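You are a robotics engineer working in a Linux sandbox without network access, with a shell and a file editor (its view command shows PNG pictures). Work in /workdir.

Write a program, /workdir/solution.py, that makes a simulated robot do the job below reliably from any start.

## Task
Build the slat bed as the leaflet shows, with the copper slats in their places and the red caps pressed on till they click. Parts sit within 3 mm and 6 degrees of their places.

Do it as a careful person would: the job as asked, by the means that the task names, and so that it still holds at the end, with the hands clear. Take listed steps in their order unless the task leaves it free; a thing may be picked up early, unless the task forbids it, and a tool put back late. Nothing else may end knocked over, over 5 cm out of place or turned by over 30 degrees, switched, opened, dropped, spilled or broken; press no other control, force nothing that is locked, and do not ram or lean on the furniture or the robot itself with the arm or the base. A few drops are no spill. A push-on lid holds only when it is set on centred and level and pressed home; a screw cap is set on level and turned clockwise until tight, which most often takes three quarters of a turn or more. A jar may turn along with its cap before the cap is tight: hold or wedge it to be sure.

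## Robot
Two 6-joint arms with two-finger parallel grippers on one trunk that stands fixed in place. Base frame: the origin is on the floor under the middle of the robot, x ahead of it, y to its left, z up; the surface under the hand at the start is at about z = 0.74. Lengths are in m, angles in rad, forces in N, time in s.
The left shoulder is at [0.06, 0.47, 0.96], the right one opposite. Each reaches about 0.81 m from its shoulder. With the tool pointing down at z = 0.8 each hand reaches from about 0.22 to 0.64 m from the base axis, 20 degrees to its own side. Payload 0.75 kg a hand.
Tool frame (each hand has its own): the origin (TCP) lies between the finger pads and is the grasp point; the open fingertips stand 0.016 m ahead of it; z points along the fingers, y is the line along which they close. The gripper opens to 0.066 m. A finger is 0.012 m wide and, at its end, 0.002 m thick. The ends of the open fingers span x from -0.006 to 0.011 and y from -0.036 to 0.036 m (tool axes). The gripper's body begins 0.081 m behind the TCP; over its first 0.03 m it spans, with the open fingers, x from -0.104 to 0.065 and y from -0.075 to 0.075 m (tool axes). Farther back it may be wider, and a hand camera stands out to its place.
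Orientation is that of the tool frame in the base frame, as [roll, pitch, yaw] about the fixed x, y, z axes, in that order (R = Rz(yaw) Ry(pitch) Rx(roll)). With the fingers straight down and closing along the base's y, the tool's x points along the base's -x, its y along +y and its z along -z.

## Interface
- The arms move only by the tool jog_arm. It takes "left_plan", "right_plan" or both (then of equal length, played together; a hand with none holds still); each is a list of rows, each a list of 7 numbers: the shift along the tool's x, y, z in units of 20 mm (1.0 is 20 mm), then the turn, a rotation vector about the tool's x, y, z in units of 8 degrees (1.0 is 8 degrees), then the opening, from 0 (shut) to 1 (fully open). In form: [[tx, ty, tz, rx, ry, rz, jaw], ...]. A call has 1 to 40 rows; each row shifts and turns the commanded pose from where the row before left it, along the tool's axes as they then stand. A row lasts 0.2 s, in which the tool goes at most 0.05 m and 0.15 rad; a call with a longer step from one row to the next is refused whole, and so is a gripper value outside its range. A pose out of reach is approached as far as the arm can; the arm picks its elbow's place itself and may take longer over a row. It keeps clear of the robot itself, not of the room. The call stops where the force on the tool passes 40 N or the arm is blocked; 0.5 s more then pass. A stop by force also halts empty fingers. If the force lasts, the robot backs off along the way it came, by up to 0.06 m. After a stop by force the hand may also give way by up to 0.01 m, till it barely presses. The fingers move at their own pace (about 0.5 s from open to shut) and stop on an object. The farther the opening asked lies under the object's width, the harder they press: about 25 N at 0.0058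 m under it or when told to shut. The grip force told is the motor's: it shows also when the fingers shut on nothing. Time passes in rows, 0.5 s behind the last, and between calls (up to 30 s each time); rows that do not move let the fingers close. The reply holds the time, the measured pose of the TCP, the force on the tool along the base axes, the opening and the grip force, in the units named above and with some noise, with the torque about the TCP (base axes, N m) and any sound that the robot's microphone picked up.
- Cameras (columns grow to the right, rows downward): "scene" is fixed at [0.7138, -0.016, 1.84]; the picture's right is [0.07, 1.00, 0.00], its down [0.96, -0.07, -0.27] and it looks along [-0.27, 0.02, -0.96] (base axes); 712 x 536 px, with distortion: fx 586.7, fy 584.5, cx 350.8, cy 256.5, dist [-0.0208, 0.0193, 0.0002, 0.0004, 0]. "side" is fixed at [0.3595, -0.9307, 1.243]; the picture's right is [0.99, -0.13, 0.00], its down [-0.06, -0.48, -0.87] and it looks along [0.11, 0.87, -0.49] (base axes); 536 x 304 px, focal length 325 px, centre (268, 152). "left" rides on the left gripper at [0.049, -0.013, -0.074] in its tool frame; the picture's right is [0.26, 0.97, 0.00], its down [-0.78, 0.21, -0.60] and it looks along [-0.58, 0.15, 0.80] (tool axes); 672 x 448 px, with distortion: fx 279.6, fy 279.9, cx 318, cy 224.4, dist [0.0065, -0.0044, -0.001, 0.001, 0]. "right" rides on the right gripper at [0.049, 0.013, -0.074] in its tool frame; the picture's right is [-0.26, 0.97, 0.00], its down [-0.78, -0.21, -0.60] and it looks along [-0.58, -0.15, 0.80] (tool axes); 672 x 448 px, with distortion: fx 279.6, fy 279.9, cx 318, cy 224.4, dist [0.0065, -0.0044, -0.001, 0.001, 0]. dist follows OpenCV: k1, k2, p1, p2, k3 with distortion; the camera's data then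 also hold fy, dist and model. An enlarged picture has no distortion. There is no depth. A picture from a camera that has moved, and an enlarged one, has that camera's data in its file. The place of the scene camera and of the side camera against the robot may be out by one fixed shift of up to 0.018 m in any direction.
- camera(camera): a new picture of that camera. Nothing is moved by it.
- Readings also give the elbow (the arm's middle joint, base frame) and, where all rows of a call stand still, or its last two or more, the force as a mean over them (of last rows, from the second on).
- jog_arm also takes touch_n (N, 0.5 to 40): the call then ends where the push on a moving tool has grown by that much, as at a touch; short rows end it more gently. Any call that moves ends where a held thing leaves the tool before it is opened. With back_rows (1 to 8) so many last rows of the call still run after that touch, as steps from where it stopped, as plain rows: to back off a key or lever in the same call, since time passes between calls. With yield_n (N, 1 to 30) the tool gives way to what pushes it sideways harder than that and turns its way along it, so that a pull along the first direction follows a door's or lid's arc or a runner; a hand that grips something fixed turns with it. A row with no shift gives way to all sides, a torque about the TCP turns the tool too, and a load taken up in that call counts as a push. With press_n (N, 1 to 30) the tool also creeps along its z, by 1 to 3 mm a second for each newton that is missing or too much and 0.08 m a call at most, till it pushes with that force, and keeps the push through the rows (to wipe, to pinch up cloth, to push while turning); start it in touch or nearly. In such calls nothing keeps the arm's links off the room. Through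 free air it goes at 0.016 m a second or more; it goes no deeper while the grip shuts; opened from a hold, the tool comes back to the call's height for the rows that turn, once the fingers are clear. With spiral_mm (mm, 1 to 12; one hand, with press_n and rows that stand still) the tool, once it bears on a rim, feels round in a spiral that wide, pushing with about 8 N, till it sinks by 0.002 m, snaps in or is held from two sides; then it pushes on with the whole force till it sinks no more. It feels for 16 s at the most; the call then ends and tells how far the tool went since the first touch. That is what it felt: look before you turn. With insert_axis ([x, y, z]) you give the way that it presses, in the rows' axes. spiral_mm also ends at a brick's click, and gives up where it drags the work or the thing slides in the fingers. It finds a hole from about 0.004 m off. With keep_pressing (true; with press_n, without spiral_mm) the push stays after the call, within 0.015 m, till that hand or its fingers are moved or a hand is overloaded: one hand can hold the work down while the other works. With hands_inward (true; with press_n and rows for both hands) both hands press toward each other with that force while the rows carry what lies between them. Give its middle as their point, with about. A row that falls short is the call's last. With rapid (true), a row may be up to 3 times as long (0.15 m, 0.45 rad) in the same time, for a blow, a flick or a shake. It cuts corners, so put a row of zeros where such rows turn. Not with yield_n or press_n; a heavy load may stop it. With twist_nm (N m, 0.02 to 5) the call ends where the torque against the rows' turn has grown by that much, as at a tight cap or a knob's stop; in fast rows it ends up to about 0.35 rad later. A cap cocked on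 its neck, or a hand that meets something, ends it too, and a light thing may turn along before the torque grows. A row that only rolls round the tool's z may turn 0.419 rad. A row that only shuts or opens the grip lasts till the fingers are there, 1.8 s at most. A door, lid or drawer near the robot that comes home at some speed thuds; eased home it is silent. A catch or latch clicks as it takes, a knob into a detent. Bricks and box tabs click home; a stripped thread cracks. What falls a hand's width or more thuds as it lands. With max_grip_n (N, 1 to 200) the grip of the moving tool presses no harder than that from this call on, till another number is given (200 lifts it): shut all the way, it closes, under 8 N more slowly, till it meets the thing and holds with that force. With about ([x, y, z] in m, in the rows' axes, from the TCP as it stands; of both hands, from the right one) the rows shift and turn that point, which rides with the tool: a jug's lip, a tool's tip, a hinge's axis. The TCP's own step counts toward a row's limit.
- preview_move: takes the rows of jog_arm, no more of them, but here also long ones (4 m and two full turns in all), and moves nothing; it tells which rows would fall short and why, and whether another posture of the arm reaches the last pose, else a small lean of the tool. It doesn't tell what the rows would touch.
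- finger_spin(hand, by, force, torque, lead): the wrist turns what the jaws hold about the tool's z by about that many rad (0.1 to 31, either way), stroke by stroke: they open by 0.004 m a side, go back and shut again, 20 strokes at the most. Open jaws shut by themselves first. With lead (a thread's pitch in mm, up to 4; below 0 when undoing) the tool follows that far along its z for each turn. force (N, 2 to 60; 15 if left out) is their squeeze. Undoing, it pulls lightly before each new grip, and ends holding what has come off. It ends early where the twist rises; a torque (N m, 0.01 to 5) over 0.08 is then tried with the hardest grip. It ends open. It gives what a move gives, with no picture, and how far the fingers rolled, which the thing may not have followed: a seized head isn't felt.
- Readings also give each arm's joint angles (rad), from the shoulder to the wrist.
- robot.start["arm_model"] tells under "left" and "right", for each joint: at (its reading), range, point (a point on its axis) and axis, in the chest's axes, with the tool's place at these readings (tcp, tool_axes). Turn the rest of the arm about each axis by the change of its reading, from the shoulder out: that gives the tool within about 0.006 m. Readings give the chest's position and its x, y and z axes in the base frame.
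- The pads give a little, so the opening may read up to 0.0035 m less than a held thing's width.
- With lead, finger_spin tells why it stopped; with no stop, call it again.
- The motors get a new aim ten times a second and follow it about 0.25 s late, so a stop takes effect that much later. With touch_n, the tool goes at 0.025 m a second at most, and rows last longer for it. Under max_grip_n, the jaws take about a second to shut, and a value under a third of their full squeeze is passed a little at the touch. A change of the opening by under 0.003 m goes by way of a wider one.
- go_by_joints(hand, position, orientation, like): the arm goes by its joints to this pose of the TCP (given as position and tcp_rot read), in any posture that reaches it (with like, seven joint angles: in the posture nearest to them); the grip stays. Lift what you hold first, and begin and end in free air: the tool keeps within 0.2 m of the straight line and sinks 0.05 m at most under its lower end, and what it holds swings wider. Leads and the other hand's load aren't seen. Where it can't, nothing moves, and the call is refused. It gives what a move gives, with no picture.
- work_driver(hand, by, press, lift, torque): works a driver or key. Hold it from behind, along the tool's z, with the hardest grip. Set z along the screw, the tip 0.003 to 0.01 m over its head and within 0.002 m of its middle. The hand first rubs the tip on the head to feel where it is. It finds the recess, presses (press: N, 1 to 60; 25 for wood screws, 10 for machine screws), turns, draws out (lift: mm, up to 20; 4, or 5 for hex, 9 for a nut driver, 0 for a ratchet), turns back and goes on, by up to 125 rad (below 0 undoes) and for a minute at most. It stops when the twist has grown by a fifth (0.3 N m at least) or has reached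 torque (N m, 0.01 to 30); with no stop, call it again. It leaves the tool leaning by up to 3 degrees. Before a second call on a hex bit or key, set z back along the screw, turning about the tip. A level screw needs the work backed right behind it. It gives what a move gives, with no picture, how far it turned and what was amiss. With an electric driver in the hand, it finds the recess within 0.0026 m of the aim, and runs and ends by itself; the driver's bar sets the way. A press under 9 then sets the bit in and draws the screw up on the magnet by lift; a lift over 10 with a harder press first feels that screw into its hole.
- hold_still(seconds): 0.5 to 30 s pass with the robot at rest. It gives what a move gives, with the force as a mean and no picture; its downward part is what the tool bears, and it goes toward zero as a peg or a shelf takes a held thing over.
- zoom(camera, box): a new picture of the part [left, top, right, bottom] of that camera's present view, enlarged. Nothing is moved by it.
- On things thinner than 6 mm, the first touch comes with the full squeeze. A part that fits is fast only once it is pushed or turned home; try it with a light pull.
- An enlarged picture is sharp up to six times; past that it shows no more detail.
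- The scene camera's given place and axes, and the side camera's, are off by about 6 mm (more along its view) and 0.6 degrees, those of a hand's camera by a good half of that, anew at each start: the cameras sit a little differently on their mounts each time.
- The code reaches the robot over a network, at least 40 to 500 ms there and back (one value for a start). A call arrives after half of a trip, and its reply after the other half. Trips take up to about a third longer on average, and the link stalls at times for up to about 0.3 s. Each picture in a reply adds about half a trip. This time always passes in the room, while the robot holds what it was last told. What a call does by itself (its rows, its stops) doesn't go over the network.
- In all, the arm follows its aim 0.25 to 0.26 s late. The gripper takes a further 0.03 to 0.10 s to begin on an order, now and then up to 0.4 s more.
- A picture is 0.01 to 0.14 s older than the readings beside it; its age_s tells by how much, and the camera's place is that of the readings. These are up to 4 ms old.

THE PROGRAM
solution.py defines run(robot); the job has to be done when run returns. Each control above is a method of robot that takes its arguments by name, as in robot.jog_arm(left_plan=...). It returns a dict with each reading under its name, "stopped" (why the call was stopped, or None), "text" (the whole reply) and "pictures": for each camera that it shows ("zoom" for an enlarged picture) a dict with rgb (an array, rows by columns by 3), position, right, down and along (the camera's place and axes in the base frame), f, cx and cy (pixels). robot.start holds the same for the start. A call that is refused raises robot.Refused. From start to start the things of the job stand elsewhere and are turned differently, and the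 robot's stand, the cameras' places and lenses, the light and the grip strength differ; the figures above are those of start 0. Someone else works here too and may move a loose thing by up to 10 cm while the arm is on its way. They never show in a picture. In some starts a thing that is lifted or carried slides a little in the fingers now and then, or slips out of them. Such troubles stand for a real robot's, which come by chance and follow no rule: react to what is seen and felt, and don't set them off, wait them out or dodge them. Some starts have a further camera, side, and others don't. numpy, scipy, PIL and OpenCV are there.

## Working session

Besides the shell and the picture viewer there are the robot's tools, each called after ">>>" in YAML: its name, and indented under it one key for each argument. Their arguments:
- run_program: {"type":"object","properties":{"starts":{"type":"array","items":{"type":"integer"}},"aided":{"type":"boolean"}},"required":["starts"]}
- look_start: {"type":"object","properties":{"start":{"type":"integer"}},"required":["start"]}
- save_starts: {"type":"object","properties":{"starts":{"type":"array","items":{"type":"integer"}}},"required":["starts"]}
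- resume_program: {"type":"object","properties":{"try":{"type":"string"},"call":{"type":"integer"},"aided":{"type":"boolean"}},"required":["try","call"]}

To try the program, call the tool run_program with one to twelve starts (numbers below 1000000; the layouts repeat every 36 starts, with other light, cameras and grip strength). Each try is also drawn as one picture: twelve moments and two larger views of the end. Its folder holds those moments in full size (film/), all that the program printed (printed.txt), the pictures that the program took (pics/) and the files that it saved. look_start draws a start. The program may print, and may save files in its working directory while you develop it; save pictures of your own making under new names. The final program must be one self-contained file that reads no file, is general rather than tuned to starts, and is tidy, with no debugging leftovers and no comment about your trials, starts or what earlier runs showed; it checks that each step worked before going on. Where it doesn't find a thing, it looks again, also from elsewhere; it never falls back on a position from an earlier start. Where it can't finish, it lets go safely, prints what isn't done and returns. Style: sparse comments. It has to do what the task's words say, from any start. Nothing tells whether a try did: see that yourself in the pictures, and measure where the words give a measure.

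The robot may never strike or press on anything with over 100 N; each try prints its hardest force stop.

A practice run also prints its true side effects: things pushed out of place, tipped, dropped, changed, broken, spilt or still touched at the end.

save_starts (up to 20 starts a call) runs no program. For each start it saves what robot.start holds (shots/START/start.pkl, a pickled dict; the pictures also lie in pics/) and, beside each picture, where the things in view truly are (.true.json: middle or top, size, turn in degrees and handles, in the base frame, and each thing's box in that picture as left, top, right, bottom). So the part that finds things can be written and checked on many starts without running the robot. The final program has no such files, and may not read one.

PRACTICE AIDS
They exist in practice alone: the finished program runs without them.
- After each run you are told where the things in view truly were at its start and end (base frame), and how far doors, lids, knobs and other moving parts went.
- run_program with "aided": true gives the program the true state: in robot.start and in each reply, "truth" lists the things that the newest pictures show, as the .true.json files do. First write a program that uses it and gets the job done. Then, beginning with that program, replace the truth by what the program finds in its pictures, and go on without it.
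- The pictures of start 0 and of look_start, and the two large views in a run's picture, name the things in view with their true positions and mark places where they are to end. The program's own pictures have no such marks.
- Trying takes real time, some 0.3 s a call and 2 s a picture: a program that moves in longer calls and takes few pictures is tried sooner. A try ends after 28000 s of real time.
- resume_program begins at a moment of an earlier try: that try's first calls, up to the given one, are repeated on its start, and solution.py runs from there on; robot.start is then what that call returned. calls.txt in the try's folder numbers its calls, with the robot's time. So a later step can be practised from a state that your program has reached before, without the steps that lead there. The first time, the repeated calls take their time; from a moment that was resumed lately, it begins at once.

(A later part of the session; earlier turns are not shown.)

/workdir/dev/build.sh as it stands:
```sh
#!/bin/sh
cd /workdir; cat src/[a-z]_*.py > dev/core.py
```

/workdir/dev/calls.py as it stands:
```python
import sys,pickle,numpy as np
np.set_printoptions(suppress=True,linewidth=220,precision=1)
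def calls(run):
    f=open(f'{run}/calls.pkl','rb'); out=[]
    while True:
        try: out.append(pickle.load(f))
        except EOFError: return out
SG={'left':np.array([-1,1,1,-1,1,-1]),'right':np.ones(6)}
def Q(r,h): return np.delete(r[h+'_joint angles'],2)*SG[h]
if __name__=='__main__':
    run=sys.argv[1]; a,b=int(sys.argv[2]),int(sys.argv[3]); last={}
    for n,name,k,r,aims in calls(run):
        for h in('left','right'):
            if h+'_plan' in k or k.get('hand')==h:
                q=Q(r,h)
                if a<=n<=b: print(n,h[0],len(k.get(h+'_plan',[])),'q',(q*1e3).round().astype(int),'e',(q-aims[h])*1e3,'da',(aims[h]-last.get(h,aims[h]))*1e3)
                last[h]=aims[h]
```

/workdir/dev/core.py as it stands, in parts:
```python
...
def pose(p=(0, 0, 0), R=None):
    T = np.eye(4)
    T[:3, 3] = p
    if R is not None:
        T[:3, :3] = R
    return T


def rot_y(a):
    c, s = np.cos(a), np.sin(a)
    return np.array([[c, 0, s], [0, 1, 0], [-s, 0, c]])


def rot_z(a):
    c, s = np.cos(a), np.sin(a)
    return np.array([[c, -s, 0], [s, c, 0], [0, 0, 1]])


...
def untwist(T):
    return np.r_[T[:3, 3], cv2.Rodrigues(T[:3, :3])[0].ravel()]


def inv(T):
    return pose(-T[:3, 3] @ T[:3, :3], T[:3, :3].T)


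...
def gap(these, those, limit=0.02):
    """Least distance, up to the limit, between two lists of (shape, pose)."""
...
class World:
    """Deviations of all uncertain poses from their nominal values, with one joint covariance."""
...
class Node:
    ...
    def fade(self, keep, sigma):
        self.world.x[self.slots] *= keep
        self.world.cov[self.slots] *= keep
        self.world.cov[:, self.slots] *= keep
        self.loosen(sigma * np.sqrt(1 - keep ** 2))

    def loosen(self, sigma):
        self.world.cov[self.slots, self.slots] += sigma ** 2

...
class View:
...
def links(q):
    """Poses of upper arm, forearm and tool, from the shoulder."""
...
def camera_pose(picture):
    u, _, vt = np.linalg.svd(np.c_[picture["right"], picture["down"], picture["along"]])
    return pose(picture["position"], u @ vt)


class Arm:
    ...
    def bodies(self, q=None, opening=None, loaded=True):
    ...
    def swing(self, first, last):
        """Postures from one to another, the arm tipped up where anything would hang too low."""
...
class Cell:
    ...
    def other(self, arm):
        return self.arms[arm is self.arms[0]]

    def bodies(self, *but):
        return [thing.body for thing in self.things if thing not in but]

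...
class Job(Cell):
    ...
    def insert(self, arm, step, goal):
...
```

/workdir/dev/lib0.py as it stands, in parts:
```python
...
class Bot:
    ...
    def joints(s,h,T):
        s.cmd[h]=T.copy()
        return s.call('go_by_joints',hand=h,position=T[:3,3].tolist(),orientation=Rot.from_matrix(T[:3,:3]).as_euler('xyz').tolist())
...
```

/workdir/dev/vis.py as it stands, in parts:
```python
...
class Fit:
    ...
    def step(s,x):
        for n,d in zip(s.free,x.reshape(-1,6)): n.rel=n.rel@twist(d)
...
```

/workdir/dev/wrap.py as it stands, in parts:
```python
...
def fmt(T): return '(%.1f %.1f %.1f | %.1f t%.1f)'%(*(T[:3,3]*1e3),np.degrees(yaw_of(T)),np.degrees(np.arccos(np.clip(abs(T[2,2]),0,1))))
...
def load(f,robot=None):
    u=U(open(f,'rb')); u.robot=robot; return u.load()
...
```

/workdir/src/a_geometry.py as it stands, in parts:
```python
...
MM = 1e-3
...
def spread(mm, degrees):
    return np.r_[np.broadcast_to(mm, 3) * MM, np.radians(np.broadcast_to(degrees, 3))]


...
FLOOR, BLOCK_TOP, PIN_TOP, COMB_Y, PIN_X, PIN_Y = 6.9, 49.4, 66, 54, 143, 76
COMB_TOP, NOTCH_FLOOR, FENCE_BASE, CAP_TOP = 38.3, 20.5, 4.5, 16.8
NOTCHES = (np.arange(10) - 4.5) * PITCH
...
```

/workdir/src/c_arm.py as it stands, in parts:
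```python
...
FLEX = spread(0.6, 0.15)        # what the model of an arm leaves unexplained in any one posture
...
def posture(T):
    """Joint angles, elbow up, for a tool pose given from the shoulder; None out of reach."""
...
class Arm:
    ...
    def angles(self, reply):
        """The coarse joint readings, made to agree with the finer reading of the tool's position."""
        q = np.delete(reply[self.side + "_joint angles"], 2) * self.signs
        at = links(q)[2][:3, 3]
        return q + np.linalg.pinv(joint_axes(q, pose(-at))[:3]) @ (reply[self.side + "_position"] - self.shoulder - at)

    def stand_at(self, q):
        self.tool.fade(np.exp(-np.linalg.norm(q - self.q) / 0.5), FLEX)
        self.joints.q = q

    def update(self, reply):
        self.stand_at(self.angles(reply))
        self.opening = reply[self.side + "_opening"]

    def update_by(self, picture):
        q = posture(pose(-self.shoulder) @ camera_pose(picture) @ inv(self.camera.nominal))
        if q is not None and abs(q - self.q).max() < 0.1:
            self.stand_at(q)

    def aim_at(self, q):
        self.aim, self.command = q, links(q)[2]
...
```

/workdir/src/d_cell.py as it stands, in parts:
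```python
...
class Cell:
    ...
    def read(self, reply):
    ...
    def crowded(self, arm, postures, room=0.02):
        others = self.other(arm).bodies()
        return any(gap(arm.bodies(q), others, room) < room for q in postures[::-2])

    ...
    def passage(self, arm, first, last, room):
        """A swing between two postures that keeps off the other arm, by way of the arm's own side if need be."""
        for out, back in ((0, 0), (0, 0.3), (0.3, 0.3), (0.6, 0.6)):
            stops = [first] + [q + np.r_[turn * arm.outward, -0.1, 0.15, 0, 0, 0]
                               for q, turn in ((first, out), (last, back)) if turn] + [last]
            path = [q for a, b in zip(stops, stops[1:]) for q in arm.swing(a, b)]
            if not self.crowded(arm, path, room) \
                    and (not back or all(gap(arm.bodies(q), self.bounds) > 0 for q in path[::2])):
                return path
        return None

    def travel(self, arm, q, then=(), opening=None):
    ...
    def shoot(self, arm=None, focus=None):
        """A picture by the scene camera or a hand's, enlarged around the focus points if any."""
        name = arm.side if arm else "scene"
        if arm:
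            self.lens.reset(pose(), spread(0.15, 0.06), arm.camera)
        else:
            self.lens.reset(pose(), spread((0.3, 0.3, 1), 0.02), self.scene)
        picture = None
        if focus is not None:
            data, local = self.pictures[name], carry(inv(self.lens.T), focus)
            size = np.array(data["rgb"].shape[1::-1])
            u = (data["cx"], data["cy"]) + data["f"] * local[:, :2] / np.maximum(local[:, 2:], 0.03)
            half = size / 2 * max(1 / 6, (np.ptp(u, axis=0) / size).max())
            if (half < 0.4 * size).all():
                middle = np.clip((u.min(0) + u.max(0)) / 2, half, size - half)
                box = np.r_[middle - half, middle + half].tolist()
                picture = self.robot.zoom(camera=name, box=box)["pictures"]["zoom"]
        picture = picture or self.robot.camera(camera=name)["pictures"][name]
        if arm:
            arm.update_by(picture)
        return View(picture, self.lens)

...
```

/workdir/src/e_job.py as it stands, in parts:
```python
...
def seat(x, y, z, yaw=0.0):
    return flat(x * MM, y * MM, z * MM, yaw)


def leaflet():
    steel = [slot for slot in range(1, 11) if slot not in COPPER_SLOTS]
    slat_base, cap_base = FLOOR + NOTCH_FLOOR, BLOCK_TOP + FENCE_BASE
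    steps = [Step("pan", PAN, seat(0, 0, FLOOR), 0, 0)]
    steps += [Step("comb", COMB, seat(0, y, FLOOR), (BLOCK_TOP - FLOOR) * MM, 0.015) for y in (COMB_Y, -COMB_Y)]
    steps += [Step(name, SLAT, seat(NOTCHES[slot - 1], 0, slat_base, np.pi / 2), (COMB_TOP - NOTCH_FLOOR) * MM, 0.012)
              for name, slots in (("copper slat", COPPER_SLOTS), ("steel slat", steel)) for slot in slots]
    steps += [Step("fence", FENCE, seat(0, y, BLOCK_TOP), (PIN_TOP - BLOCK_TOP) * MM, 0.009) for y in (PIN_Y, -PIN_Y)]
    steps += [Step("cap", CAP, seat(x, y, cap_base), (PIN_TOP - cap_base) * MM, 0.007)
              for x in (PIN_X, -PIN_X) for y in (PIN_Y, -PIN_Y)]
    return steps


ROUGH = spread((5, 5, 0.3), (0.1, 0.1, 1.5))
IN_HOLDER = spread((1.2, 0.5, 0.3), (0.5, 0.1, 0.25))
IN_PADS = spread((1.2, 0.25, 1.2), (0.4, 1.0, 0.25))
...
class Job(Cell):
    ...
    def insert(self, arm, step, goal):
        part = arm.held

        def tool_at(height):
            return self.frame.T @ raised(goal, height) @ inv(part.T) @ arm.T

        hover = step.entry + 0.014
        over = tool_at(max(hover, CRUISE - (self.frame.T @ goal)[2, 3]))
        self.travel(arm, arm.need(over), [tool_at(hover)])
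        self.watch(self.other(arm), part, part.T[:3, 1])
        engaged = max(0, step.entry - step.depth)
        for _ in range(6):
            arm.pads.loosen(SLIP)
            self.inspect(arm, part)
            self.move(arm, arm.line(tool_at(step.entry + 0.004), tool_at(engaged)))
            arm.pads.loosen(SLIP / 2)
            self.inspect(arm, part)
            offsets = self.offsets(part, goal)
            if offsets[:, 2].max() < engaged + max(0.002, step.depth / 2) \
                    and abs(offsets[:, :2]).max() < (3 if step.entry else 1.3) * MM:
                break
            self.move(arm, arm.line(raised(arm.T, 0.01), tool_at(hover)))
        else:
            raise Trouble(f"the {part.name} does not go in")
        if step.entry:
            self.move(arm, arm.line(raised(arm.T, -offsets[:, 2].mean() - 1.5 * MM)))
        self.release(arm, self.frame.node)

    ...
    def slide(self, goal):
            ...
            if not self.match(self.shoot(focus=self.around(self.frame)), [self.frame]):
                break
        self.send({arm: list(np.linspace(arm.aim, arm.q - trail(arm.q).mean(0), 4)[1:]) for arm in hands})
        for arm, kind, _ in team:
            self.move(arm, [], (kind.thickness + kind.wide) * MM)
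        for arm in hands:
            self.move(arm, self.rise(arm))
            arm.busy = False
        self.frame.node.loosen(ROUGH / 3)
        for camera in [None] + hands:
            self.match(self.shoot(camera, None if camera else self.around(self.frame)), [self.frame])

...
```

```bash
cd /workdir; cat > dev/t24.py <<'EOF'
import sys,json,glob,os
sys.path.insert(0,'/workdir/dev')
from calls import *
from core import *
run='runs/'+sys.argv[1]
C=calls(run)
def rpy(r): return rot_z(r[2])@rot_y(r[1])@np.array([[1,0,0],[0,np.cos(r[0]),-np.sin(r[0])],[0,np.sin(r[0]),np.cos(r[0])]])
last=None
for n,name,k,r,aims in C:
    if 'left_position' in r: last=r; ln=n
    if name in('camera','zoom') and k['camera'] in('left','right'):
        h=k['camera']
        f=f"{run}/pics/{n:03d}_{h if name=='camera' else 'zoom'}.json"
        if not os.path.exists(f): continue
        d=json.load(open(f)); 
        if name=='zoom': continue
        T=pose(last[h+'_position'],rpy(last[h+'_tcp_rot']))
        M=inv(T)@camera_pose(d)
        q=Q(last,h); sh=np.array([0.06,0.47 if h=='left' else -0.47,0.96])
        Tq=pose(sh)@links(q)[2]
        print(n,ln,h,(M[:3,3]*1e3).round(2),(untwist(M)[3:]*1e3).round(1), 'model-read',(untwist(inv(T)@Tq)*1e3).round(1))
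EOF
python dev/t24.py 020_start28 | head -40; python - <<'EOF'
import pickle,sys
sys.path.insert(0,'/workdir/dev')
from core import *
np.set_printoptions(suppress=True,precision=2,linewidth=200)
for n in (0,3,7,28):
    s=pickle.load(open(f'/workdir/shots/{n}/start.pkl','rb'))
    w=World()
    for side in('left','right'):
        a=Arm(w,s,side); print(n,side,untwist(a.camera.nominal)*1e3, s['pictures'][side].get('age_s'), a.shoulder)
EOF
```

```text
21 20 left [-193.3 -130.1   27.2] [-947.4  -43.3  450.2] model-read [-0.4 -0.2  0.4  0.3  1.2  1.6]
27 26 left [-152.7 -259.5   43.2] [-1104.8  -100.5  -275.3] model-read [-0.2  0.3  0.6  0.1  1.9  0.8]
35 34 right [-11.1  80.2 -41.7] [-535.1 -378.5 1523.6] model-read [-0.  -0.  -0.   1.1  0.9 -1.6]
48 46 right [ 353.2  -81.8 -168.9] [  -47.2   948.3 -2941.5] model-read [ 0.3 -0.3 -0.  -0.8  0.1 -0.3]
57 55 right [ 46.4  13.6 -73.8] [-455.4 -562.7 1752.6] model-read [ 0.2 -0.3 -0.   1.   1.4 -0.4]
60 58 right [ 47.6  14.  -74.5] [-452.9 -583.  1757.6] model-read [ 0.2 -0.4 -0.3  0.6  0.6  0.7]
63 61 right [ 46.4  12.8 -75.1] [-454.9 -586.6 1755.2] model-read [-0.3  0.4  0.3 -1.5  1.2 -2.1]
90 88 right [ 47.4  -2.3 -20.7] [-433.7 -582.9 1754.3] model-read [ 0.1 -0.5 -0.5  0.2  0.8  1.6]
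94 92 right [ 46.1  -3.8 -34. ] [-428.  -581.4 1756.5] model-read [-0.1 -0.1  0.   0.4  1.1 -1.4]
100 98 right [  55.8   -6.4 -129.7] [-481.  -630.  1749.4] model-read [ 0.4  0.2  0.  -0.4  2.6 -1.5]
109 107 right [ 60.6  12.6 -63.9] [-624.1 -694.  1733.1] model-read [ 0.  -0.1 -0.3  0.4  0.7 -1. ]
0 left [  48.77  -13.57  -74.14 -542.33 -417.09 1263.15] 0.027 [0.06 0.47 0.96]
0 right [  49.28   12.46  -74.65 -446.73 -581.8  1760.71] 0.034 [ 0.06 -0.47  0.96]
3 left [  48.13  -12.2   -74.47 -544.64 -419.53 1263.42] 0.03 [0.06 0.47 0.96]
3 right [  48.11   13.19  -74.5  -450.   -584.05 1759.62] 0.051 [ 0.06 -0.47  0.96]
7 left [  47.55  -12.94  -74.48 -544.24 -418.47 1261.67] 0.026 [0.06 0.47 0.96]
7 right [  48.3    12.27  -74.82 -447.14 -585.54 1758.73] 0.02 [ 0.06 -0.47  0.96]
28 left [  49.11  -12.14  -74.51 -543.73 -419.64 1261.13] 0.03 [0.06 0.47 0.96]
28 right [  48.74   14.08  -75.08 -448.83 -583.79 1757.62] 0.041 [ 0.06 -0.47  0.96]
```

```bash
cd /workdir; head -30 runs/020_start28/calls.txt | cut -c1-150; ls runs/020_start28/pics | grep json | tr '\n' ' '
```

```text
1 3.6 s go_by_joints
2 6.8 s go_by_joints
3 6.9 s camera
4 7.0 s camera
5 7.4 s zoom
6 8.6 s zoom
7 9.8 s zoom
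8 10.3 s zoom
9 10.5 s camera
10 11.3 s zoom
11 11.7 s zoom
12 12.1 s zoom
13 12.4 s zoom
14 12.7 s zoom
15 13.0 s zoom
16 13.3 s zoom
17 22.1 s jog_arm
18 24.1 s jog_arm
19 24.2 s camera
20 28.5 s jog_arm
21 28.6 s camera
22 36.5 s jog_arm
23 36.6 s camera
24 43.8 s jog_arm
25 43.8 s camera
26 46.9 s jog_arm
27 47.0 s camera
28 55.8 s jog_arm
29 55.9 s camera
30 61.8 s jog_arm
000_left.json 000_right.json 000_scene.json 000_side.json 004_scene.json 005_scene.json 006_zoom.json 007_zoom.json 008_zoom.json 009_zoom.json 010_scene.json 011_zoom.json 012_zoom.json 013_zoom.json 014_zoom.json 015_zoom.json 016_zoom.json 017_zoom.json 021_left.json 024_left.json 027_left.json 030_left.json 032_left.json 035_right.json 038_right.json 041_right.json 043_right.json 046_right.json 048_right.json 056_zoom.json 057_right.json 059_zoom.json 060_right.json 062_zoom.json 063_right.json 066_zoom.json 067_right.json 069_zoom.json 070_right.json 073_zoom.json 074_right.json 076_zoom.json 077_right.json 079_zoom.json 080_right.json 083_zoom.json 084_right.json 086_zoom.json 087_right.json 089_zoom.json 090_right.json 093_zoom.json 094_right.json 099_zoom.json 100_right.json 102_right.json 108_zoom.json 109_right.json 110_zoom.json 112_zoom.json 113_right.json 115_zoom.json 116_right.json 119_zoom.json 120_right.json 122_zoom.json 123_right.json 125_zoom.json 126_right.json 128_zoom.json 129_right.json 132_zoom.json 133_right.json 135_zoom.json 136_right.json 138_zoom.json 139_right.json 141_zoom.json 142_right.json 145_zoom.json 146_right.json 147_zoom.json 
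```

```bash
cd /workdir; cat > dev/t24.py <<'EOF'
import sys,json,glob,os
sys.path.insert(0,'/workdir/dev')
from calls import *
from core import *
run='runs/'+sys.argv[1]
C=calls(run)
pics=[f for f in sorted(glob.glob(run+'/pics/*.json')) if '/000_' not in f]
def rpy(r): return rot_z(r[2])@rot_y(r[1])@np.array([[1,0,0],[0,np.cos(r[0]),-np.sin(r[0])],[0,np.sin(r[0]),np.cos(r[0])]])
last=None; i=0
for n,name,k,r,aims in C:
    if 'left_position' in r: last=r; ln=n
    if name in('camera','zoom'):
        f=pics[i]; i+=1
        h=k['camera']
        if h=='scene' or name=='zoom': continue
        d=json.load(open(f)); 
        T=pose(last[h+'_position'],rpy(last[h+'_tcp_rot']))
        M=inv(T)@camera_pose(d)
        q=Q(last,h); sh=np.array([0.06,0.47 if h=='left' else -0.47,0.96])
        Tq=pose(sh)@links(q)[2]
        print(n,ln,h,(M[:3,3]*1e3).round(2),(untwist(M)[3:]*1e3).round(1), 'model-read',(untwist(inv(T)@Tq)*1e3).round(1))
EOF
python dev/t24.py 020_start28 | head -60;  python dev/t24.py 020_start0 | head -30
```

```text
19 18 left [ 49.2 -13.2 -74.8] [-545.9 -419.6 1263.3] model-read [ 0.4  0.8  0.2 -0.4  0.7  0.5]
21 20 left [ 48.6 -14.2 -74.8] [-546.5 -416.9 1262.9] model-read [-0.4 -0.2  0.4  0.3  1.2  1.6]
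23 22 left [ 48.9 -12.4 -74.8] [-545.  -418.4 1261.8] model-read [-0.2 -0.3 -0.2  0.   0.6 -0.1]
25 24 left [ 49.2 -13.9 -74.3] [-545.6 -418.1 1264. ] model-read [ 0.3 -0.2  0.5  0.5  1.2  1.7]
27 26 left [ 49.  -13.5 -74.4] [-544.7 -418.5 1264.2] model-read [-0.2  0.3  0.6  0.1  1.9  0.8]
29 28 right [ 47.6  13.8 -74.7] [-448.8 -581.8 1756.7] model-read [-0.2  0.1 -0.2 -0.6 -0.2 -1.9]
31 30 right [ 49.  14. -75.] [-449.8 -583.2 1757.8] model-read [ 0.4 -0.3 -0.   1.2 -0.8 -2.9]
33 32 right [ 47.3  13.4 -74.7] [-447.1 -582.7 1758.5] model-read [ 0.1 -0.1 -0.4  0.7  1.7 -1. ]
35 34 right [ 48.1  14.1 -74.7] [-448.7 -583.7 1756.9] model-read [-0.  -0.  -0.   1.1  0.9 -1.6]
37 36 right [ 48.1  13.4 -75.1] [-447.1 -583.3 1757. ] model-read [-0.2 -0.1  0.   0.9 -0.  -0.5]
39 38 right [ 48.3  13.7 -74.8] [-448.6 -584.  1758.4] model-read [-0.1 -0.3  0.4  0.6  1.5 -1.7]
45 43 right [ 47.6  13.2 -74.9] [-448.3 -582.8 1758.2] model-read [ 0.   0.2 -0.3 -0.2 -0.4 -0.3]
48 46 right [ 47.9  13.2 -74.4] [-447.7 -580.3 1757.9] model-read [ 0.3 -0.3 -0.  -0.8  0.1 -0.3]
51 49 right [ 47.5  13.1 -75.3] [-448.2 -582.2 1757.9] model-read [ 0.1 -0.4 -0.1 -1.1  0.   0.8]
54 52 right [ 47.5  13.2 -74.8] [-446.4 -582.5 1756.5] model-read [ 0.5  0.   0.3 -0.1  1.2  0.6]
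57 55 right [ 47.2  13.2 -75.2] [-446.4 -582.6 1756.4] model-read [ 0.2 -0.3 -0.   1.   1.4 -0.4]
60 58 right [ 47.7  13.2 -75. ] [-446.6 -582.5 1756.9] model-read [ 0.2 -0.4 -0.3  0.6  0.6  0.7]
63 61 right [ 47.2  13.1 -75.3] [-448.3 -581.4 1756.8] model-read [-0.3  0.4  0.3 -1.5  1.2 -2.1]
66 64 right [ 47.5  13.2 -75.4] [-447.5 -581.4 1757.3] model-read [-0.1 -0.1 -0.2  0.1  1.5 -1.7]
69 67 right [ 47.4  13.2 -75.2] [-447.  -582.3 1757.3] model-read [ 0.1 -0.5 -0.6  1.8  0.4  0.8]
72 70 right [ 47.2  13.1 -75.1] [-447.3 -581.1 1757.5] model-read [-0.5  0.5  0.  -1.3  1.2 -1.4]
75 73 right [ 47.4  13.  -75.3] [-447.8 -581.9 1757.4] model-read [-0.7 -0.  -0.1 -0.3  0.8 -1.9]
78 76 right [ 47.5  12.9 -75. ] [-447.6 -582.8 1758.4] model-read [-0.1 -0.7 -0.4  0.3 -0.9  1.5]
83 81 right [ 47.5  12.8 -75.3] [-447.4 -582.3 1757.6] model-read [ 0.1 -0.1  0.4 -1.9  1.5 -1.4]
85 84 right [ 48.4  13.9 -75.2] [-447.4 -582.4 1758.2] model-read [-0.2  0.3 -0.4  0.4  1.5 -0.6]
90 88 right [ 47.3  13.3 -74.9] [-447.  -581.5 1758.3] model-read [ 0.1 -0.5 -0.5  0.2  0.8  1.6]
94 92 right [ 47.4  13.4 -74.9] [-447.4 -582.4 1757.3] model-read [-0.1 -0.1  0.   0.4  1.1 -1.4]
97 95 right [ 47.4  13.2 -75.4] [-445.8 -582.6 1757.2] model-read [ 0.3  0.1 -0.5  0.9  3.  -2.3]
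100 98 right [ 47.7  12.9 -75.3] [-446.4 -582.2 1756.7] model-read [ 0.4  0.2  0.  -0.4  2.6 -1.5]
103 101 right [ 47.4  12.7 -75.3] [-448.3 -584.4 1758.2] model-read [-0.  -0.2 -0.2 -0.5 -0.4  0.9]
106 104 right [ 47.6  13.4 -75.1] [-445.9 -582.4 1758.7] model-read [-0.  -0.1  0.   0.3  0.8  0.9]
109 107 right [ 47.6  13.2 -75.8] [-447.1 -582.8 1757.3] model-read [ 0.  -0.1 -0.3  0.4  0.7 -1. ]
112 110 right [ 48.   13.3 -75.2] [-447.7 -583.3 1756.5] model-read [-0.2  0.   0.  -0.  -0.8 -1.2]
115 113 right [ 47.5  13.4 -75.5] [-448.  -583.  1756.7] model-read [-0.1  0.1 -0.1 -0.2 -0.4 -0.9]
118 116 right [ 47.8  13.  -75. ] [-447.7 -582.8 1758.3] model-read [ 0.7 -0.1  0.8 -1.9  3.  -1. ]
121 119 right [ 48.   13.2 -75.3] [-447.4 -584.2 1757.7] model-read [ 0.8 -0.4 -0.4  0.8  0.8  0.5]
124 122 right [ 47.9  12.9 -75.1] [-447.4 -582.8 1758.1] model-read [-0.4  0.  -0.5  0.2 -0.3 -0.5]
19 18 left [ 48.  -13.4 -74. ] [-542.6 -420.3 1262.8] model-read [ 0.3 -0.4  0.4  1.5  0.7  2.8]
21 20 left [ 47.9 -13.  -74.3] [-542.  -420.8 1263.2] model-read [ 0.6  0.4 -0.5 -0.9 -0.2 -0.4]
23 22 left [ 48.9 -13.9 -74.3] [-543.3 -418.  1263.4] model-read [ 0.5  0.1  0.2 -0.6  0.2  1.3]
25 24 left [ 47.6 -12.9 -74. ] [-542.7 -419.1 1263.5] model-read [-0.1  0.1  0.   0.4  2.4  1.7]
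27 26 left [ 47.8 -13.4 -73.9] [-541.9 -419.4 1263.9] model-read [ 0.2  0.  -0.1 -0.2  1.6  1.5]
30 29 right [ 49.   13.5 -75. ] [-446.3 -581.6 1761. ] model-read [ 0.7 -0.6  0.5  2.   2.8  0.4]
32 31 right [ 49.3  12.5 -74.6] [-446.  -580.7 1759. ] model-read [-0.4 -0.2  0.1  0.7  1.6 -1.8]
34 33 right [ 48.8  13.3 -74.8] [-447.7 -580.7 1760.5] model-read [-0.   0.1  0.4 -0.4  1.2  0.4]
36 35 right [ 48.9  12.5 -75. ] [-446.2 -582.1 1758.3] model-read [-0.1  0.1  0.3  0.7  0.2 -0.9]
38 37 right [ 48.6  13.6 -74.5] [-448.8 -581.9 1758.9] model-read [ 0.5  0.1  0.2 -0.1  0.5 -1. ]
40 39 right [ 48.9  12.4 -74.8] [-446.1 -581.2 1758.7] model-read [ 0.4 -0.2  0.5  0.6  3.1 -0.8]
45 43 right [ 49.2  12.3 -74.8] [-447.9 -579.7 1759. ] model-read [-0.4 -0.2 -0.4 -1.3  0.2 -1. ]
48 46 right [ 49.4  12.4 -74.8] [-447.8 -580.7 1759.8] model-read [-0.1 -0.6 -0.3  0.5  0.4 -0.7]
53 51 right [ 49.3  12.7 -75.2] [-447.5 -581.1 1759.2] model-read [ 0.1 -0.4 -0.2 -0.6  1.5  0.7]
55 54 right [ 48.7  12.1 -74.9] [-446.1 -580.2 1759.4] model-read [ 0.5  0.2  0.2 -0.2  2.7 -1.9]
60 58 right [ 49.   12.9 -75.1] [-446.2 -582.6 1759.8] model-read [ 0.1 -0.1 -0.3  1.8  0.7 -1.5]
63 61 right [ 49.1  12.7 -75.2] [-448.1 -580.5 1759.2] model-read [ 0.2 -0.7  0.4  0.2  0.6 -1.8]
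69 67 right [ 49.1  13.1 -75.1] [-446.4 -580.8 1760.1] model-read [-0.6 -0.  -0.5 -0.7 -0.   1.4]
71 70 right [ 49.1  12.7 -74.6] [-446.9 -581.7 1758.9] model-read [-0.1 -0.  -0.  -0.6  0.5  0.9]
76 74 right [ 49.4  12.8 -74.3] [-448.2 -581.6 1758.6] model-read [-0.  -0.3 -0.1  0.9 -0.5 -1. ]
79 77 right [ 49.2  12.4 -74.9] [-446.9 -579.7 1759.8] model-read [ 0.1  0.2  0.5 -1.1  1.5 -0.7]
85 83 right [ 49.1  12.7 -74.8] [-449.  -580.4 1760.1] model-read [-0.3 -0.1  0.1 -1.7 -0.1 -0.6]
87 86 left [ 48.6 -13.6 -74.7] [-543.3 -416.3 1264.2] model-read [ 0.6  0.3  0.1 -1.2  2.9 -0.2]
96 94 left [ 48.1 -13.6 -74.3] [-542.8 -418.4 1263.9] model-read [ 0.1  0.6  0.1 -0.9  0.4  1.4]
99 97 left [ 48.1 -13.5 -74.1] [-542.6 -419.8 1263.7] model-read [ 0.3 -0.2  0.   0.2  0.9  1.5]
105 103 left [ 48.  -13.9 -74.2] [-542.8 -418.9 1262.3] model-read [ 0.2 -0.4  0.3  0.2  0.8  0.1]
```

```bash
cd /workdir; grep -n "TROUBLE" runs/020_start7/log.txt; tail -62 runs/020_start7/log.txt | head -32 | cut -c1-200; cat > dev/t25.py <<'EOF'
import sys; sys.path.insert(0,'/workdir/dev')
import wrap; from wrap import *
job=load('runs/020_start7/end.pkl')
for a in job.arms: print(a.side,a.q,fmt(a.T),a.T[:3,2],a.held and a.held.name)
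L,R=job.arms
print(gap(L.bodies(),R.bodies(),0.1))
for a in job.arms:
    o=job.other(a)
    print(a.side,[round(gap(a.bodies(q),o.bodies(),0.1),3) for q in a.swing(a.q,a.rest)])
EOF
python dev/t25.py
```

```text
205:[ 121]   TROUBLE the arms are in each other's way
[ 113]    . jog r n14 F[-8.8 -4.9  3.6] o20.5    err [-1.4  0.6 -0.1]
[ 113]    miss [-1.4  0.5 -0.1] [1.5 0.1]
[ 114]    . jog r n4 F[-9.3 -5.3  2.8] o3.9  
[ 115]  . jog r n25 F[ -4.  -18.4  -3.3] o3.9    err [-1.5  0.1 -2.6]
[ 115]  take left comb (351.0 80.4 887.3 | -179.6 t20.1)
[ 115]   poise left comb (32.2 -0.0 32.5 | 180.0 t20.0)
[ 116]    . jog l n30 F[-3.2  3.3 -0.4] o66.0    err [ 0.9  0.1 -1.6]
[ 117]    fit 0117_056 left f280 comb:0.81/187 z2=1 d [ 0.3 -0.4 -1.7] (318.8 80.7 853.4 | 0.2 t0.6) 0.1s
[ 117]   grasp left comb comb (32.2 -0.0 32.5 | 180.0 t20.0)
[ 118]    . jog l n13 F[ 10.2 -11.4  -0.9] o20.4    err [ 1.8 -0.2  1.2]
[ 118]    miss [ 1.9 -0.3  1.1] [1.9 1.1]
[ 119]    . jog l n4 F[ 4.4 -3.8 -0.6] o3.9  
[ 120]   . jog r n4 F[ -2.1 -11.5  -1.8] o19.8  
[ 121]   . jog r n9 F[ 0.2  0.3 -5.2] o19.8    err [-0.6 -0.6 -0.3]
[ 121]  insert left comb (0.0 54.0 6.9 | -180.0 t0.0)
[ 121]   TROUBLE the arms are in each other's way
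[ 121] Traceback (most recent call last):
  File "/workdir/dev/wrap.py", line 125, in run
    (main or Job.build)(job)
    ~~~~~~~~~~~~~~~~~~~^^^^^
  File "/workdir/dev/core.py", line 1711, in build
    self.fit(self.todo[0])
    ~~~~~~~~^^^^^^^^^^^^^^
  File "/workdir/dev/wrap.py", line 85, in g
    r=f(s,*a,**k)
  File "/workdir/dev/core.py", line 1566, in fit
    self.insert(arm, step, goal)
    ~~~~~~~~~~~^^^^^^^^^^^^^^^^^
  File "/workdir/dev/wrap.py", line 85, in g
    r=f(s,*a,**k)
  File "/workdir/dev/core.py", line 1485, in insert
    self.travel(arm, arm.need(over), [tool_at(hover)])
left [-0.8  0.7  1.1 -0.2  1.5 -0.8] (353.1 80.8 887.4 | 180.0 t20.1) [-0.3 -0.  -0.9] comb
right [ 1.4  0.8  0.7 -0.4  1.6 -1.8] (232.5 79.9 962.5 | -0.1 t19.9) [ 0.3  0.  -0.9] None
0.031959600580722225
left [np.float64(0.033), np.float64(0.035), np.float64(0.038), np.float64(0.042), np.float64(0.04), np.float64(0.038), np.float64(0.036), np.float64(0.038), np.float64(0.046), np.float64(0.057), np.float64(0.067), np.float64(0.079), np.float64(0.093), 0.1, 0.1, 0.1, 0.1, 0.1, 0.1, 0.1, 0.1, 0.1, 0.1, 0.1, 0.1, 0.1, 0.1, 0.1, 0.1, 0.1, 0.1, 0.1, 0.1, 0.1, 0.1, 0.1, 0.1, 0.1, 0.1, 0.1, 0.1, 0.1, 0.1]
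right [np.float64(0.031), np.float64(0.03), np.float64(0.027), np.float64(0.024), np.float64(0.019), np.float64(0.015), np.float64(0.007), np.float64(-0.007), np.float64(-0.006), np.float64(-0.014), np.float64(-0.008), np.float64(-0.018), np.float64(-0.002), np.float64(0.012), np.float64(0.012), np.float64(0.019), np.float64(0.039), np.float64(0.051), 0.1, 0.1, 0.1, 0.1, 0.1, 0.1, 0.1, 0.1, 0.1, 0.1, 0.1, 0.1, 0.1, 0.1, 0.1, 0.1, 0.1, 0.1, 0.1, 0.1, 0.1, 0.1, 0.1, 0.1, 0.1, 0.1, 0.1, 0.1, 0.1, 0.1, 0.1, 0.1, 0.1, 0.1]
```

```bash
cd /workdir; python - <<'EOF'
import re
def sub(f,a,b,n=1):
    s=open(f).read(); assert a in s,(f,a); open(f,'w').write(s.replace(a,b,n))
sub('src/a_geometry.py',"COMB_TOP, NOTCH_FLOOR, FENCE_BASE, CAP_TOP = 38.3, 20.5, 4.5, 16.8","COMB_BASE, COMB_TOP, NOTCH_FLOOR, FENCE_BASE, CAP_TOP = 9.1, 38.3, 20.5, 4.5, 16.8")
sub('src/e_job.py',"slat_base, cap_base = FLOOR + NOTCH_FLOOR,","slat_base, cap_base = COMB_BASE + NOTCH_FLOOR,")
sub('src/e_job.py',"seat(0, y, FLOOR), (BLOCK_TOP - FLOOR) * MM","seat(0, y, COMB_BASE), (BLOCK_TOP - COMB_BASE) * MM")
sub('src/e_job.py',"(3 if step.entry else 1.3)","(3 if step.entry else 1.6)")
sub('src/c_arm.py','''    def update_by(self, picture):
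        q = posture(pose(-self.shoulder) @ camera_pose(picture) @ inv(self.camera.nominal))
        if q is not None and abs(q - self.q).max() < 0.1:
            self.stand_at(q)

''','')
sub('src/c_arm.py','''    def stand_at(self, q):
        self.tool.fade(np.exp(-np.linalg.norm(q - self.q) / 0.5), FLEX)
        self.joints.q = q

    def update(self, reply):
        self.stand_at(self.angles(reply))
        self.opening = reply[self.side + "_opening"]
''','''    def update(self, reply):
        q = self.angles(reply)
        self.tool.fade(np.exp(-np.linalg.norm(q - self.q) / 0.5), FLEX)
        self.joints.q, self.opening = q, reply[self.side + "_opening"]
''')
sub('src/d_cell.py','''        picture = picture or self.robot.camera(camera=name)["pictures"][name]
        if arm:
            arm.update_by(picture)
        return View(picture, self.lens)''','''        return View(picture or self.robot.camera(camera=name)["pictures"][name], self.lens)''')
sub('src/d_cell.py','''        """A swing between two postures that keeps off the other arm, by way of the arm's own side if need be."""
        for out, back in ((0, 0), (0, 0.3), (0.3, 0.3), (0.6, 0.6)):
            stops = [first] + [q + np.r_[turn * arm.outward, -0.1, 0.15, 0, 0, 0]
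                               for q, turn in ((first, out), (last, back)) if turn] + [last]
            path = [q for a, b in zip(stops, stops[1:]) for q in arm.swing(a, b)]
            if not self.crowded(arm, path, room) \\
                    and (not back or all(gap(arm.bodies(q), self.bounds) > 0 for q in path[::2])):
                return path
        return None
''','''        """A swing between two postures that keeps off the other arm, drawn in or turned aside if need be."""
        def detours(q):
            drawn_in = np.r_[q[0], -0.35, 1.95, q[3:]]
            aside = [q + np.r_[turn, -0.1, 0.15, 0, 0, 0] for turn in (0.3, -0.3, 0.6, -0.6)]
            return [[], [(q + drawn_in) / 2], [drawn_in]] + [[via] for via in aside]

        @functools.lru_cache(None)
        def leg(a, b):
            path = arm.swing(np.array(a), np.array(b))
            free = not self.crowded(arm, path, room) and all(gap(arm.bodies(q), self.bounds) > 0 for q in path[1:-2:2])
            return path if free else None

        ways = [[first, *out, *back, last] for out in detours(first) for back in detours(last)]
        for stops in sorted(ways, key=lambda w: len(w) / 10 + np.linalg.norm(np.diff(w, axis=0)[:, :3], axis=1).sum()):
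            legs = [(tuple(a), tuple(b)) for a, b in zip(stops, stops[1:])]
            if all(leg(*ends) for ends in legs):
                return [q for ends in legs for q in leg(*ends)]
        return None
''')
sub('src/e_job.py',"        self.frame.node.loosen(ROUGH / 3)\n","        self.frame.node.loosen(ROCKED)\n")
sub('src/e_job.py',"IN_HOLDER = spread(","ROCKED = spread(1.5, (0.8, 0.5, 0.5))\nIN_HOLDER = spread(")
EOF
sh dev/build.sh; cat > dev/t25.py <<'EOF'
import sys; sys.path.insert(0,'/workdir/dev')
import wrap; from wrap import *
job=load('runs/020_start7/end.pkl')
L,R=job.arms
t=time.time(); p=job.passage(R,R.q,R.rest,0.02); print(len(p),time.time()-t)
EOF
python dev/t25.py
```

```text
64 0.11875796318054199
```

```bash
cd /workdir; cat > dev/ed.py <<'EOF'
import glob
def sub(a,b,n=1):
    hits=[f for f in sorted(glob.glob('/workdir/src/*.py')) if a in open(f).read()]
    assert len(hits)==1,(hits,a)
    s=open(hits[0]).read(); assert n!=1 or s.count(a)==1,('twice',a); open(hits[0],'w').write(s.replace(a,b))
def between(a,b,new):
    hits=[f for f in sorted(glob.glob('/workdir/src/*.py')) if a in open(f).read()]
    assert len(hits)==1,(hits,a)
    s=open(hits[0]).read(); i=s.index(a); j=s.index(b,i+1) if b else len(s); open(hits[0],'w').write(s[:i]+new+s[j:])
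EOF
PYTHONPATH=dev python - <<'EOF'
from ed import *
sub('''            free = not self.crowded(arm, path, room) and all(gap(arm.bodies(q), self.bounds) > 0 for q in path[1:-2:2])
            return path if free else None

''','''            free = not self.crowded(arm, path, room) and all(gap(arm.bodies(q), bounds) > 0 for q in path[::2])
            return path if free else None

        bounds = self.bounds if all(gap(arm.bodies(q), self.bounds) > 0 for q in (first, last)) else []
''')
EOF
sh dev/build.sh
```

```text
(no output)
```

>>> run_program:
  starts: [0,3,7,28]

```text
start 0: the program ran to its end; ended at 608 s after 304 calls; force stops 0; side effects: none; picture: runs/021_start0/film.png
truly, at the start (base frame, m): slat frame middle [0.448, -0.006, 0.773], turned -144.0 degrees; slag pan middle [0.537, -0.407, 0.755], turned 0.0 degrees; slat comb middle [0.485, -0.217, 0.768], turned 0.0 degrees; slat comb middle [0.485, -0.247, 0.768], turned 0.0 degrees; steel slat middle [0.477, 0.333, 0.769], turned -1.0 degrees; steel slat middle [0.477, 0.307, 0.769], turned -1.0 degrees; copper slat middle [0.479, 0.437, 0.769], turned -1.0 degrees; steel slat middle [0.476, 0.281, 0.769], turned -1.0 degrees; copper slat middle [0.479, 0.411, 0.769], turned -1.0 degrees; copper slat middle [0.478, 0.385, 0.769], turned -1.0 degrees; steel slat middle [0.476, 0.255, 0.769], turned -1.0 degrees; copper slat middle [0.478, 0.359, 0.769], turned -1.0 degrees; steel slat middle [0.476, 0.229, 0.769], turned -1.0 degrees; steel slat middle [0.475, 0.203, 0.769], turned -1.0 degrees; fence middle [0.485, -0.29, 0.763], turned 0.0 degrees; fence middle [0.485, -0.335, 0.763], turned 0.0 degrees
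truly, at the end (base frame, m): slat frame middle [0.448, -0.006, 0.773], turned -144.0 degrees; slag pan middle [0.448, -0.006, 0.757], turned 36.0 degrees; slat comb middle [0.417, 0.038, 0.768], turned 36.0 degrees; slat comb middle [0.48, -0.049, 0.768], turned 36.0 degrees; steel slat middle [0.543, 0.064, 0.79], turned -54.0 degrees; steel slat middle [0.522, 0.048, 0.79], turned -54.0 degrees; copper slat middle [0.502, 0.032, 0.79], turned -54.0 degrees; steel slat middle [0.48, 0.018, 0.79], turned -54.0 degrees; copper slat middle [0.459, 0.002, 0.79], turned -54.0 degrees; copper slat middle [0.438, -0.014, 0.79], turned -54.0 degrees; steel slat middle [0.418, -0.029, 0.79], turned -54.0 degrees; copper slat middle [0.396, -0.045, 0.79], turned -54.0 degrees; steel slat middle [0.376, -0.06, 0.79], turned -54.0 degrees; steel slat middle [0.354, -0.074, 0.79], turned -54.0 degrees; fence middle [0.403, 0.056, 0.808], turned 36.0 degrees; fence middle [0.493, -0.067, 0.808], turned 36.0 degrees
[304] T: the fingers missed the cap
EXC Trouble('the fingers missed the cap') (1414, 'grasp')
calls 304 sim 608s real 784s todo 4

start 3: the program ran to its end; ended at 224 s after 87 calls; force stops 0; side effects: none; picture: runs/021_start3/film.png
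truly, at the start (base frame, m): slat frame middle [0.482, -0.073, 0.773], turned -174.0 degrees; slag pan middle [0.538, -0.503, 0.755], turned 1.0 degrees; slat comb middle [0.484, -0.313, 0.768], turned 1.0 degrees; slat comb middle [0.485, -0.343, 0.768], turned 1.0 degrees; steel slat middle [0.501, 0.227, 0.769], turned 3.0 degrees; steel slat middle [0.502, 0.201, 0.769], turned 3.0 degrees; copper slat middle [0.495, 0.331, 0.769], turned 3.0 degrees; steel slat middle [0.503, 0.175, 0.769], turned 3.0 degrees; copper slat middle [0.496, 0.305, 0.769], turned 3.0 degrees; copper slat middle [0.498, 0.279, 0.769], turned 3.0 degrees; steel slat middle [0.505, 0.149, 0.769], turned 3.0 degrees; copper slat middle [0.499, 0.253, 0.769], turned 3.0 degrees; steel slat middle [0.506, 0.123, 0.769], turned 3.0 degrees; steel slat middle [0.508, 0.097, 0.769], turned 3.0 degrees; fence middle [0.485, -0.386, 0.763], turned 1.0 degrees; fence middle [0.486, -0.431, 0.763], turned 1.0 degrees
truly, at the end (base frame, m): slat frame middle [0.402, -0.04, 0.773], turned -173.0 degrees; slag pan middle [0.403, -0.04, 0.757], turned 7.0 degrees; slat comb middle [0.486, -0.313, 0.768], turned 1.0 degrees; slat comb middle [0.485, -0.343, 0.768], turned 1.0 degrees; steel slat middle [0.501, 0.227, 0.769], turned 3.0 degrees; steel slat middle [0.502, 0.201, 0.769], turned 3.0 degrees; copper slat middle [0.495, 0.331, 0.769], turned 3.0 degrees; steel slat middle [0.503, 0.175, 0.769], turned 3.0 degrees; copper slat middle [0.496, 0.305, 0.769], turned 3.0 degrees; copper slat middle [0.498, 0.279, 0.769], turned 3.0 degrees; steel slat middle [0.505, 0.149, 0.769], turned 3.0 degrees; copper slat middle [0.499, 0.253, 0.769], turned 3.0 degrees; steel slat middle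 [0.506, 0.123, 0.769], turned 3.0 degrees; steel slat middle [0.508, 0.097, 0.769], turned 3.0 degrees; fence middle [0.485, -0.386, 0.763], turned 1.0 degrees; fence middle [0.486, -0.431, 0.763], turned 1.0 degrees
[87] T: stopped in row 9 (right hand): the held thing left the tool; the commanded pose is now the
EXC Trouble('stopped in row 9 (right hand): the held thing left the tool; the commanded pose is now the measured one') (1047, 'read')
calls 87 sim 224s real 275s todo 18

start 7: the program ran to its end; ended at 1052 s after 454 calls; force stops 0; side effects: none; picture: runs/021_start7/film.png
truly, at the start (base frame, m): slat frame middle [0.571, -0.015, 0.773], turned 162.0 degrees; slag pan middle [0.645, -0.4, 0.755], turned 1.0 degrees; slat comb middle [0.59, -0.211, 0.768], turned 1.0 degrees; slat comb middle [0.591, -0.241, 0.768], turned 1.0 degrees; steel slat middle [0.577, 0.339, 0.769], turned 0.0 degrees; steel slat middle [0.577, 0.313, 0.769], turned 0.0 degrees; copper slat middle [0.578, 0.443, 0.769], turned 0.0 degrees; steel slat middle [0.577, 0.287, 0.769], turned 0.0 degrees; copper slat middle [0.578, 0.417, 0.769], turned 0.0 degrees; copper slat middle [0.578, 0.391, 0.769], turned 0.0 degrees; steel slat middle [0.577, 0.261, 0.769], turned 0.0 degrees; copper slat middle [0.577, 0.365, 0.769], turned 0.0 degrees; steel slat middle [0.577, 0.235, 0.769], turned 0.0 degrees; steel slat middle [0.577, 0.209, 0.769], turned 0.0 degrees; fence middle [0.591, -0.284, 0.763], turned 1.0 degrees; fence middle [0.592, -0.329, 0.763], turned 1.0 degrees
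truly, at the end (base frame, m): slat frame middle [0.442, -0.014, 0.771], turned 162.0 degrees; slag pan middle [0.442, -0.014, 0.755], turned 163.0 degrees; slat comb middle [0.458, 0.037, 0.767], turned 162.0 degrees; slat comb middle [0.426, -0.065, 0.767], turned -18.0 degrees; steel slat middle [0.553, -0.05, 0.79], turned -108.0 degrees; steel slat middle [0.529, -0.042, 0.79], turned -108.0 degrees; copper slat middle [0.504, -0.034, 0.789], turned 72.0 degrees; steel slat middle [0.479, -0.026, 0.789], turned -108.0 degrees; copper slat middle [0.454, -0.018, 0.789], turned -108.0 degrees; copper slat middle [0.43, -0.01, 0.788], turned -108.0 degrees; steel slat middle [0.405, -0.002, 0.788], turned -108.0 degrees; copper slat middle [0.38, 0.006, 0.787], turned -108.0 degrees; steel slat middle [0.356, 0.014, 0.787], turned -108.0 degrees; steel slat middle [0.331, 0.023, 0.786], turned -108.0 degrees; fence middle [0.465, 0.058, 0.807], turned 162.0 degrees; fence middle [0.419, -0.085, 0.814], turned -18.0 degrees
[454] T: the fence does not sit right
EXC Trouble('the fence does not sit right') (1579, 'fit')
calls 454 sim 1051s real 1401s todo 5

start 28: the program ran to its end; ended at 162 s after 94 calls; force stops 0; side effects: sb comb0 is still touched; picture: runs/021_start28/film.png
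truly, at the start (base frame, m): slat frame middle [0.462, -0.153, 0.773], turned -89.0 degrees; slag pan middle [0.554, -0.544, 0.755], turned 12.0 degrees; slat comb middle [0.463, -0.369, 0.768], turned 12.0 degrees; slat comb middle [0.47, -0.398, 0.768], turned 12.0 degrees; steel slat middle [0.422, 0.18, 0.769], turned 2.0 degrees; steel slat middle [0.423, 0.154, 0.769], turned 2.0 degrees; copper slat middle [0.418, 0.284, 0.769], turned 2.0 degrees; steel slat middle [0.424, 0.128, 0.769], turned 2.0 degrees; copper slat middle [0.419, 0.258, 0.769], turned 2.0 degrees; copper slat middle [0.42, 0.232, 0.769], turned 2.0 degrees; steel slat middle [0.425, 0.102, 0.769], turned 2.0 degrees; copper slat middle [0.421, 0.206, 0.769], turned 2.0 degrees; steel slat middle [0.426, 0.076, 0.769], turned 2.0 degrees; steel slat middle [0.427, 0.05, 0.769], turned 2.0 degrees; fence middle [0.478, -0.441, 0.763], turned 12.0 degrees; fence middle [0.488, -0.485, 0.763], turned 12.0 degrees
truly, at the end (base frame, m): slat frame middle [0.462, -0.153, 0.773], turned -89.0 degrees; slag pan middle [0.462, -0.152, 0.757], turned 91.0 degrees; slat comb middle [0.408, -0.153, 0.822], turned 91.0 degrees; slat comb middle [0.47, -0.398, 0.768], turned 12.0 degrees; steel slat middle [0.422, 0.18, 0.769], turned 2.0 degrees; steel slat middle [0.423, 0.154, 0.769], turned 2.0 degrees; copper slat middle [0.418, 0.284, 0.769], turned 2.0 degrees; steel slat middle [0.424, 0.128, 0.769], turned 2.0 degrees; copper slat middle [0.419, 0.258, 0.769], turned 2.0 degrees; copper slat middle [0.42, 0.232, 0.769], turned 2.0 degrees; steel slat middle [0.425, 0.102, 0.769], turned 2.0 degrees; copper slat middle [0.421, 0.206, 0.769], turned 2.0 degrees; steel slat middle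 [0.426, 0.076, 0.769], turned 2.0 degrees; steel slat middle [0.427, 0.05, 0.769], turned 2.0 degrees; fence middle [0.478, -0.441, 0.763], turned 12.0 degrees; fence middle [0.488, -0.485, 0.763], turned 12.0 degrees
[94] T: the comb does not go in
EXC Trouble('the comb does not go in') (1500, 'insert')
calls 94 sim 162s real 226s todo 18
```

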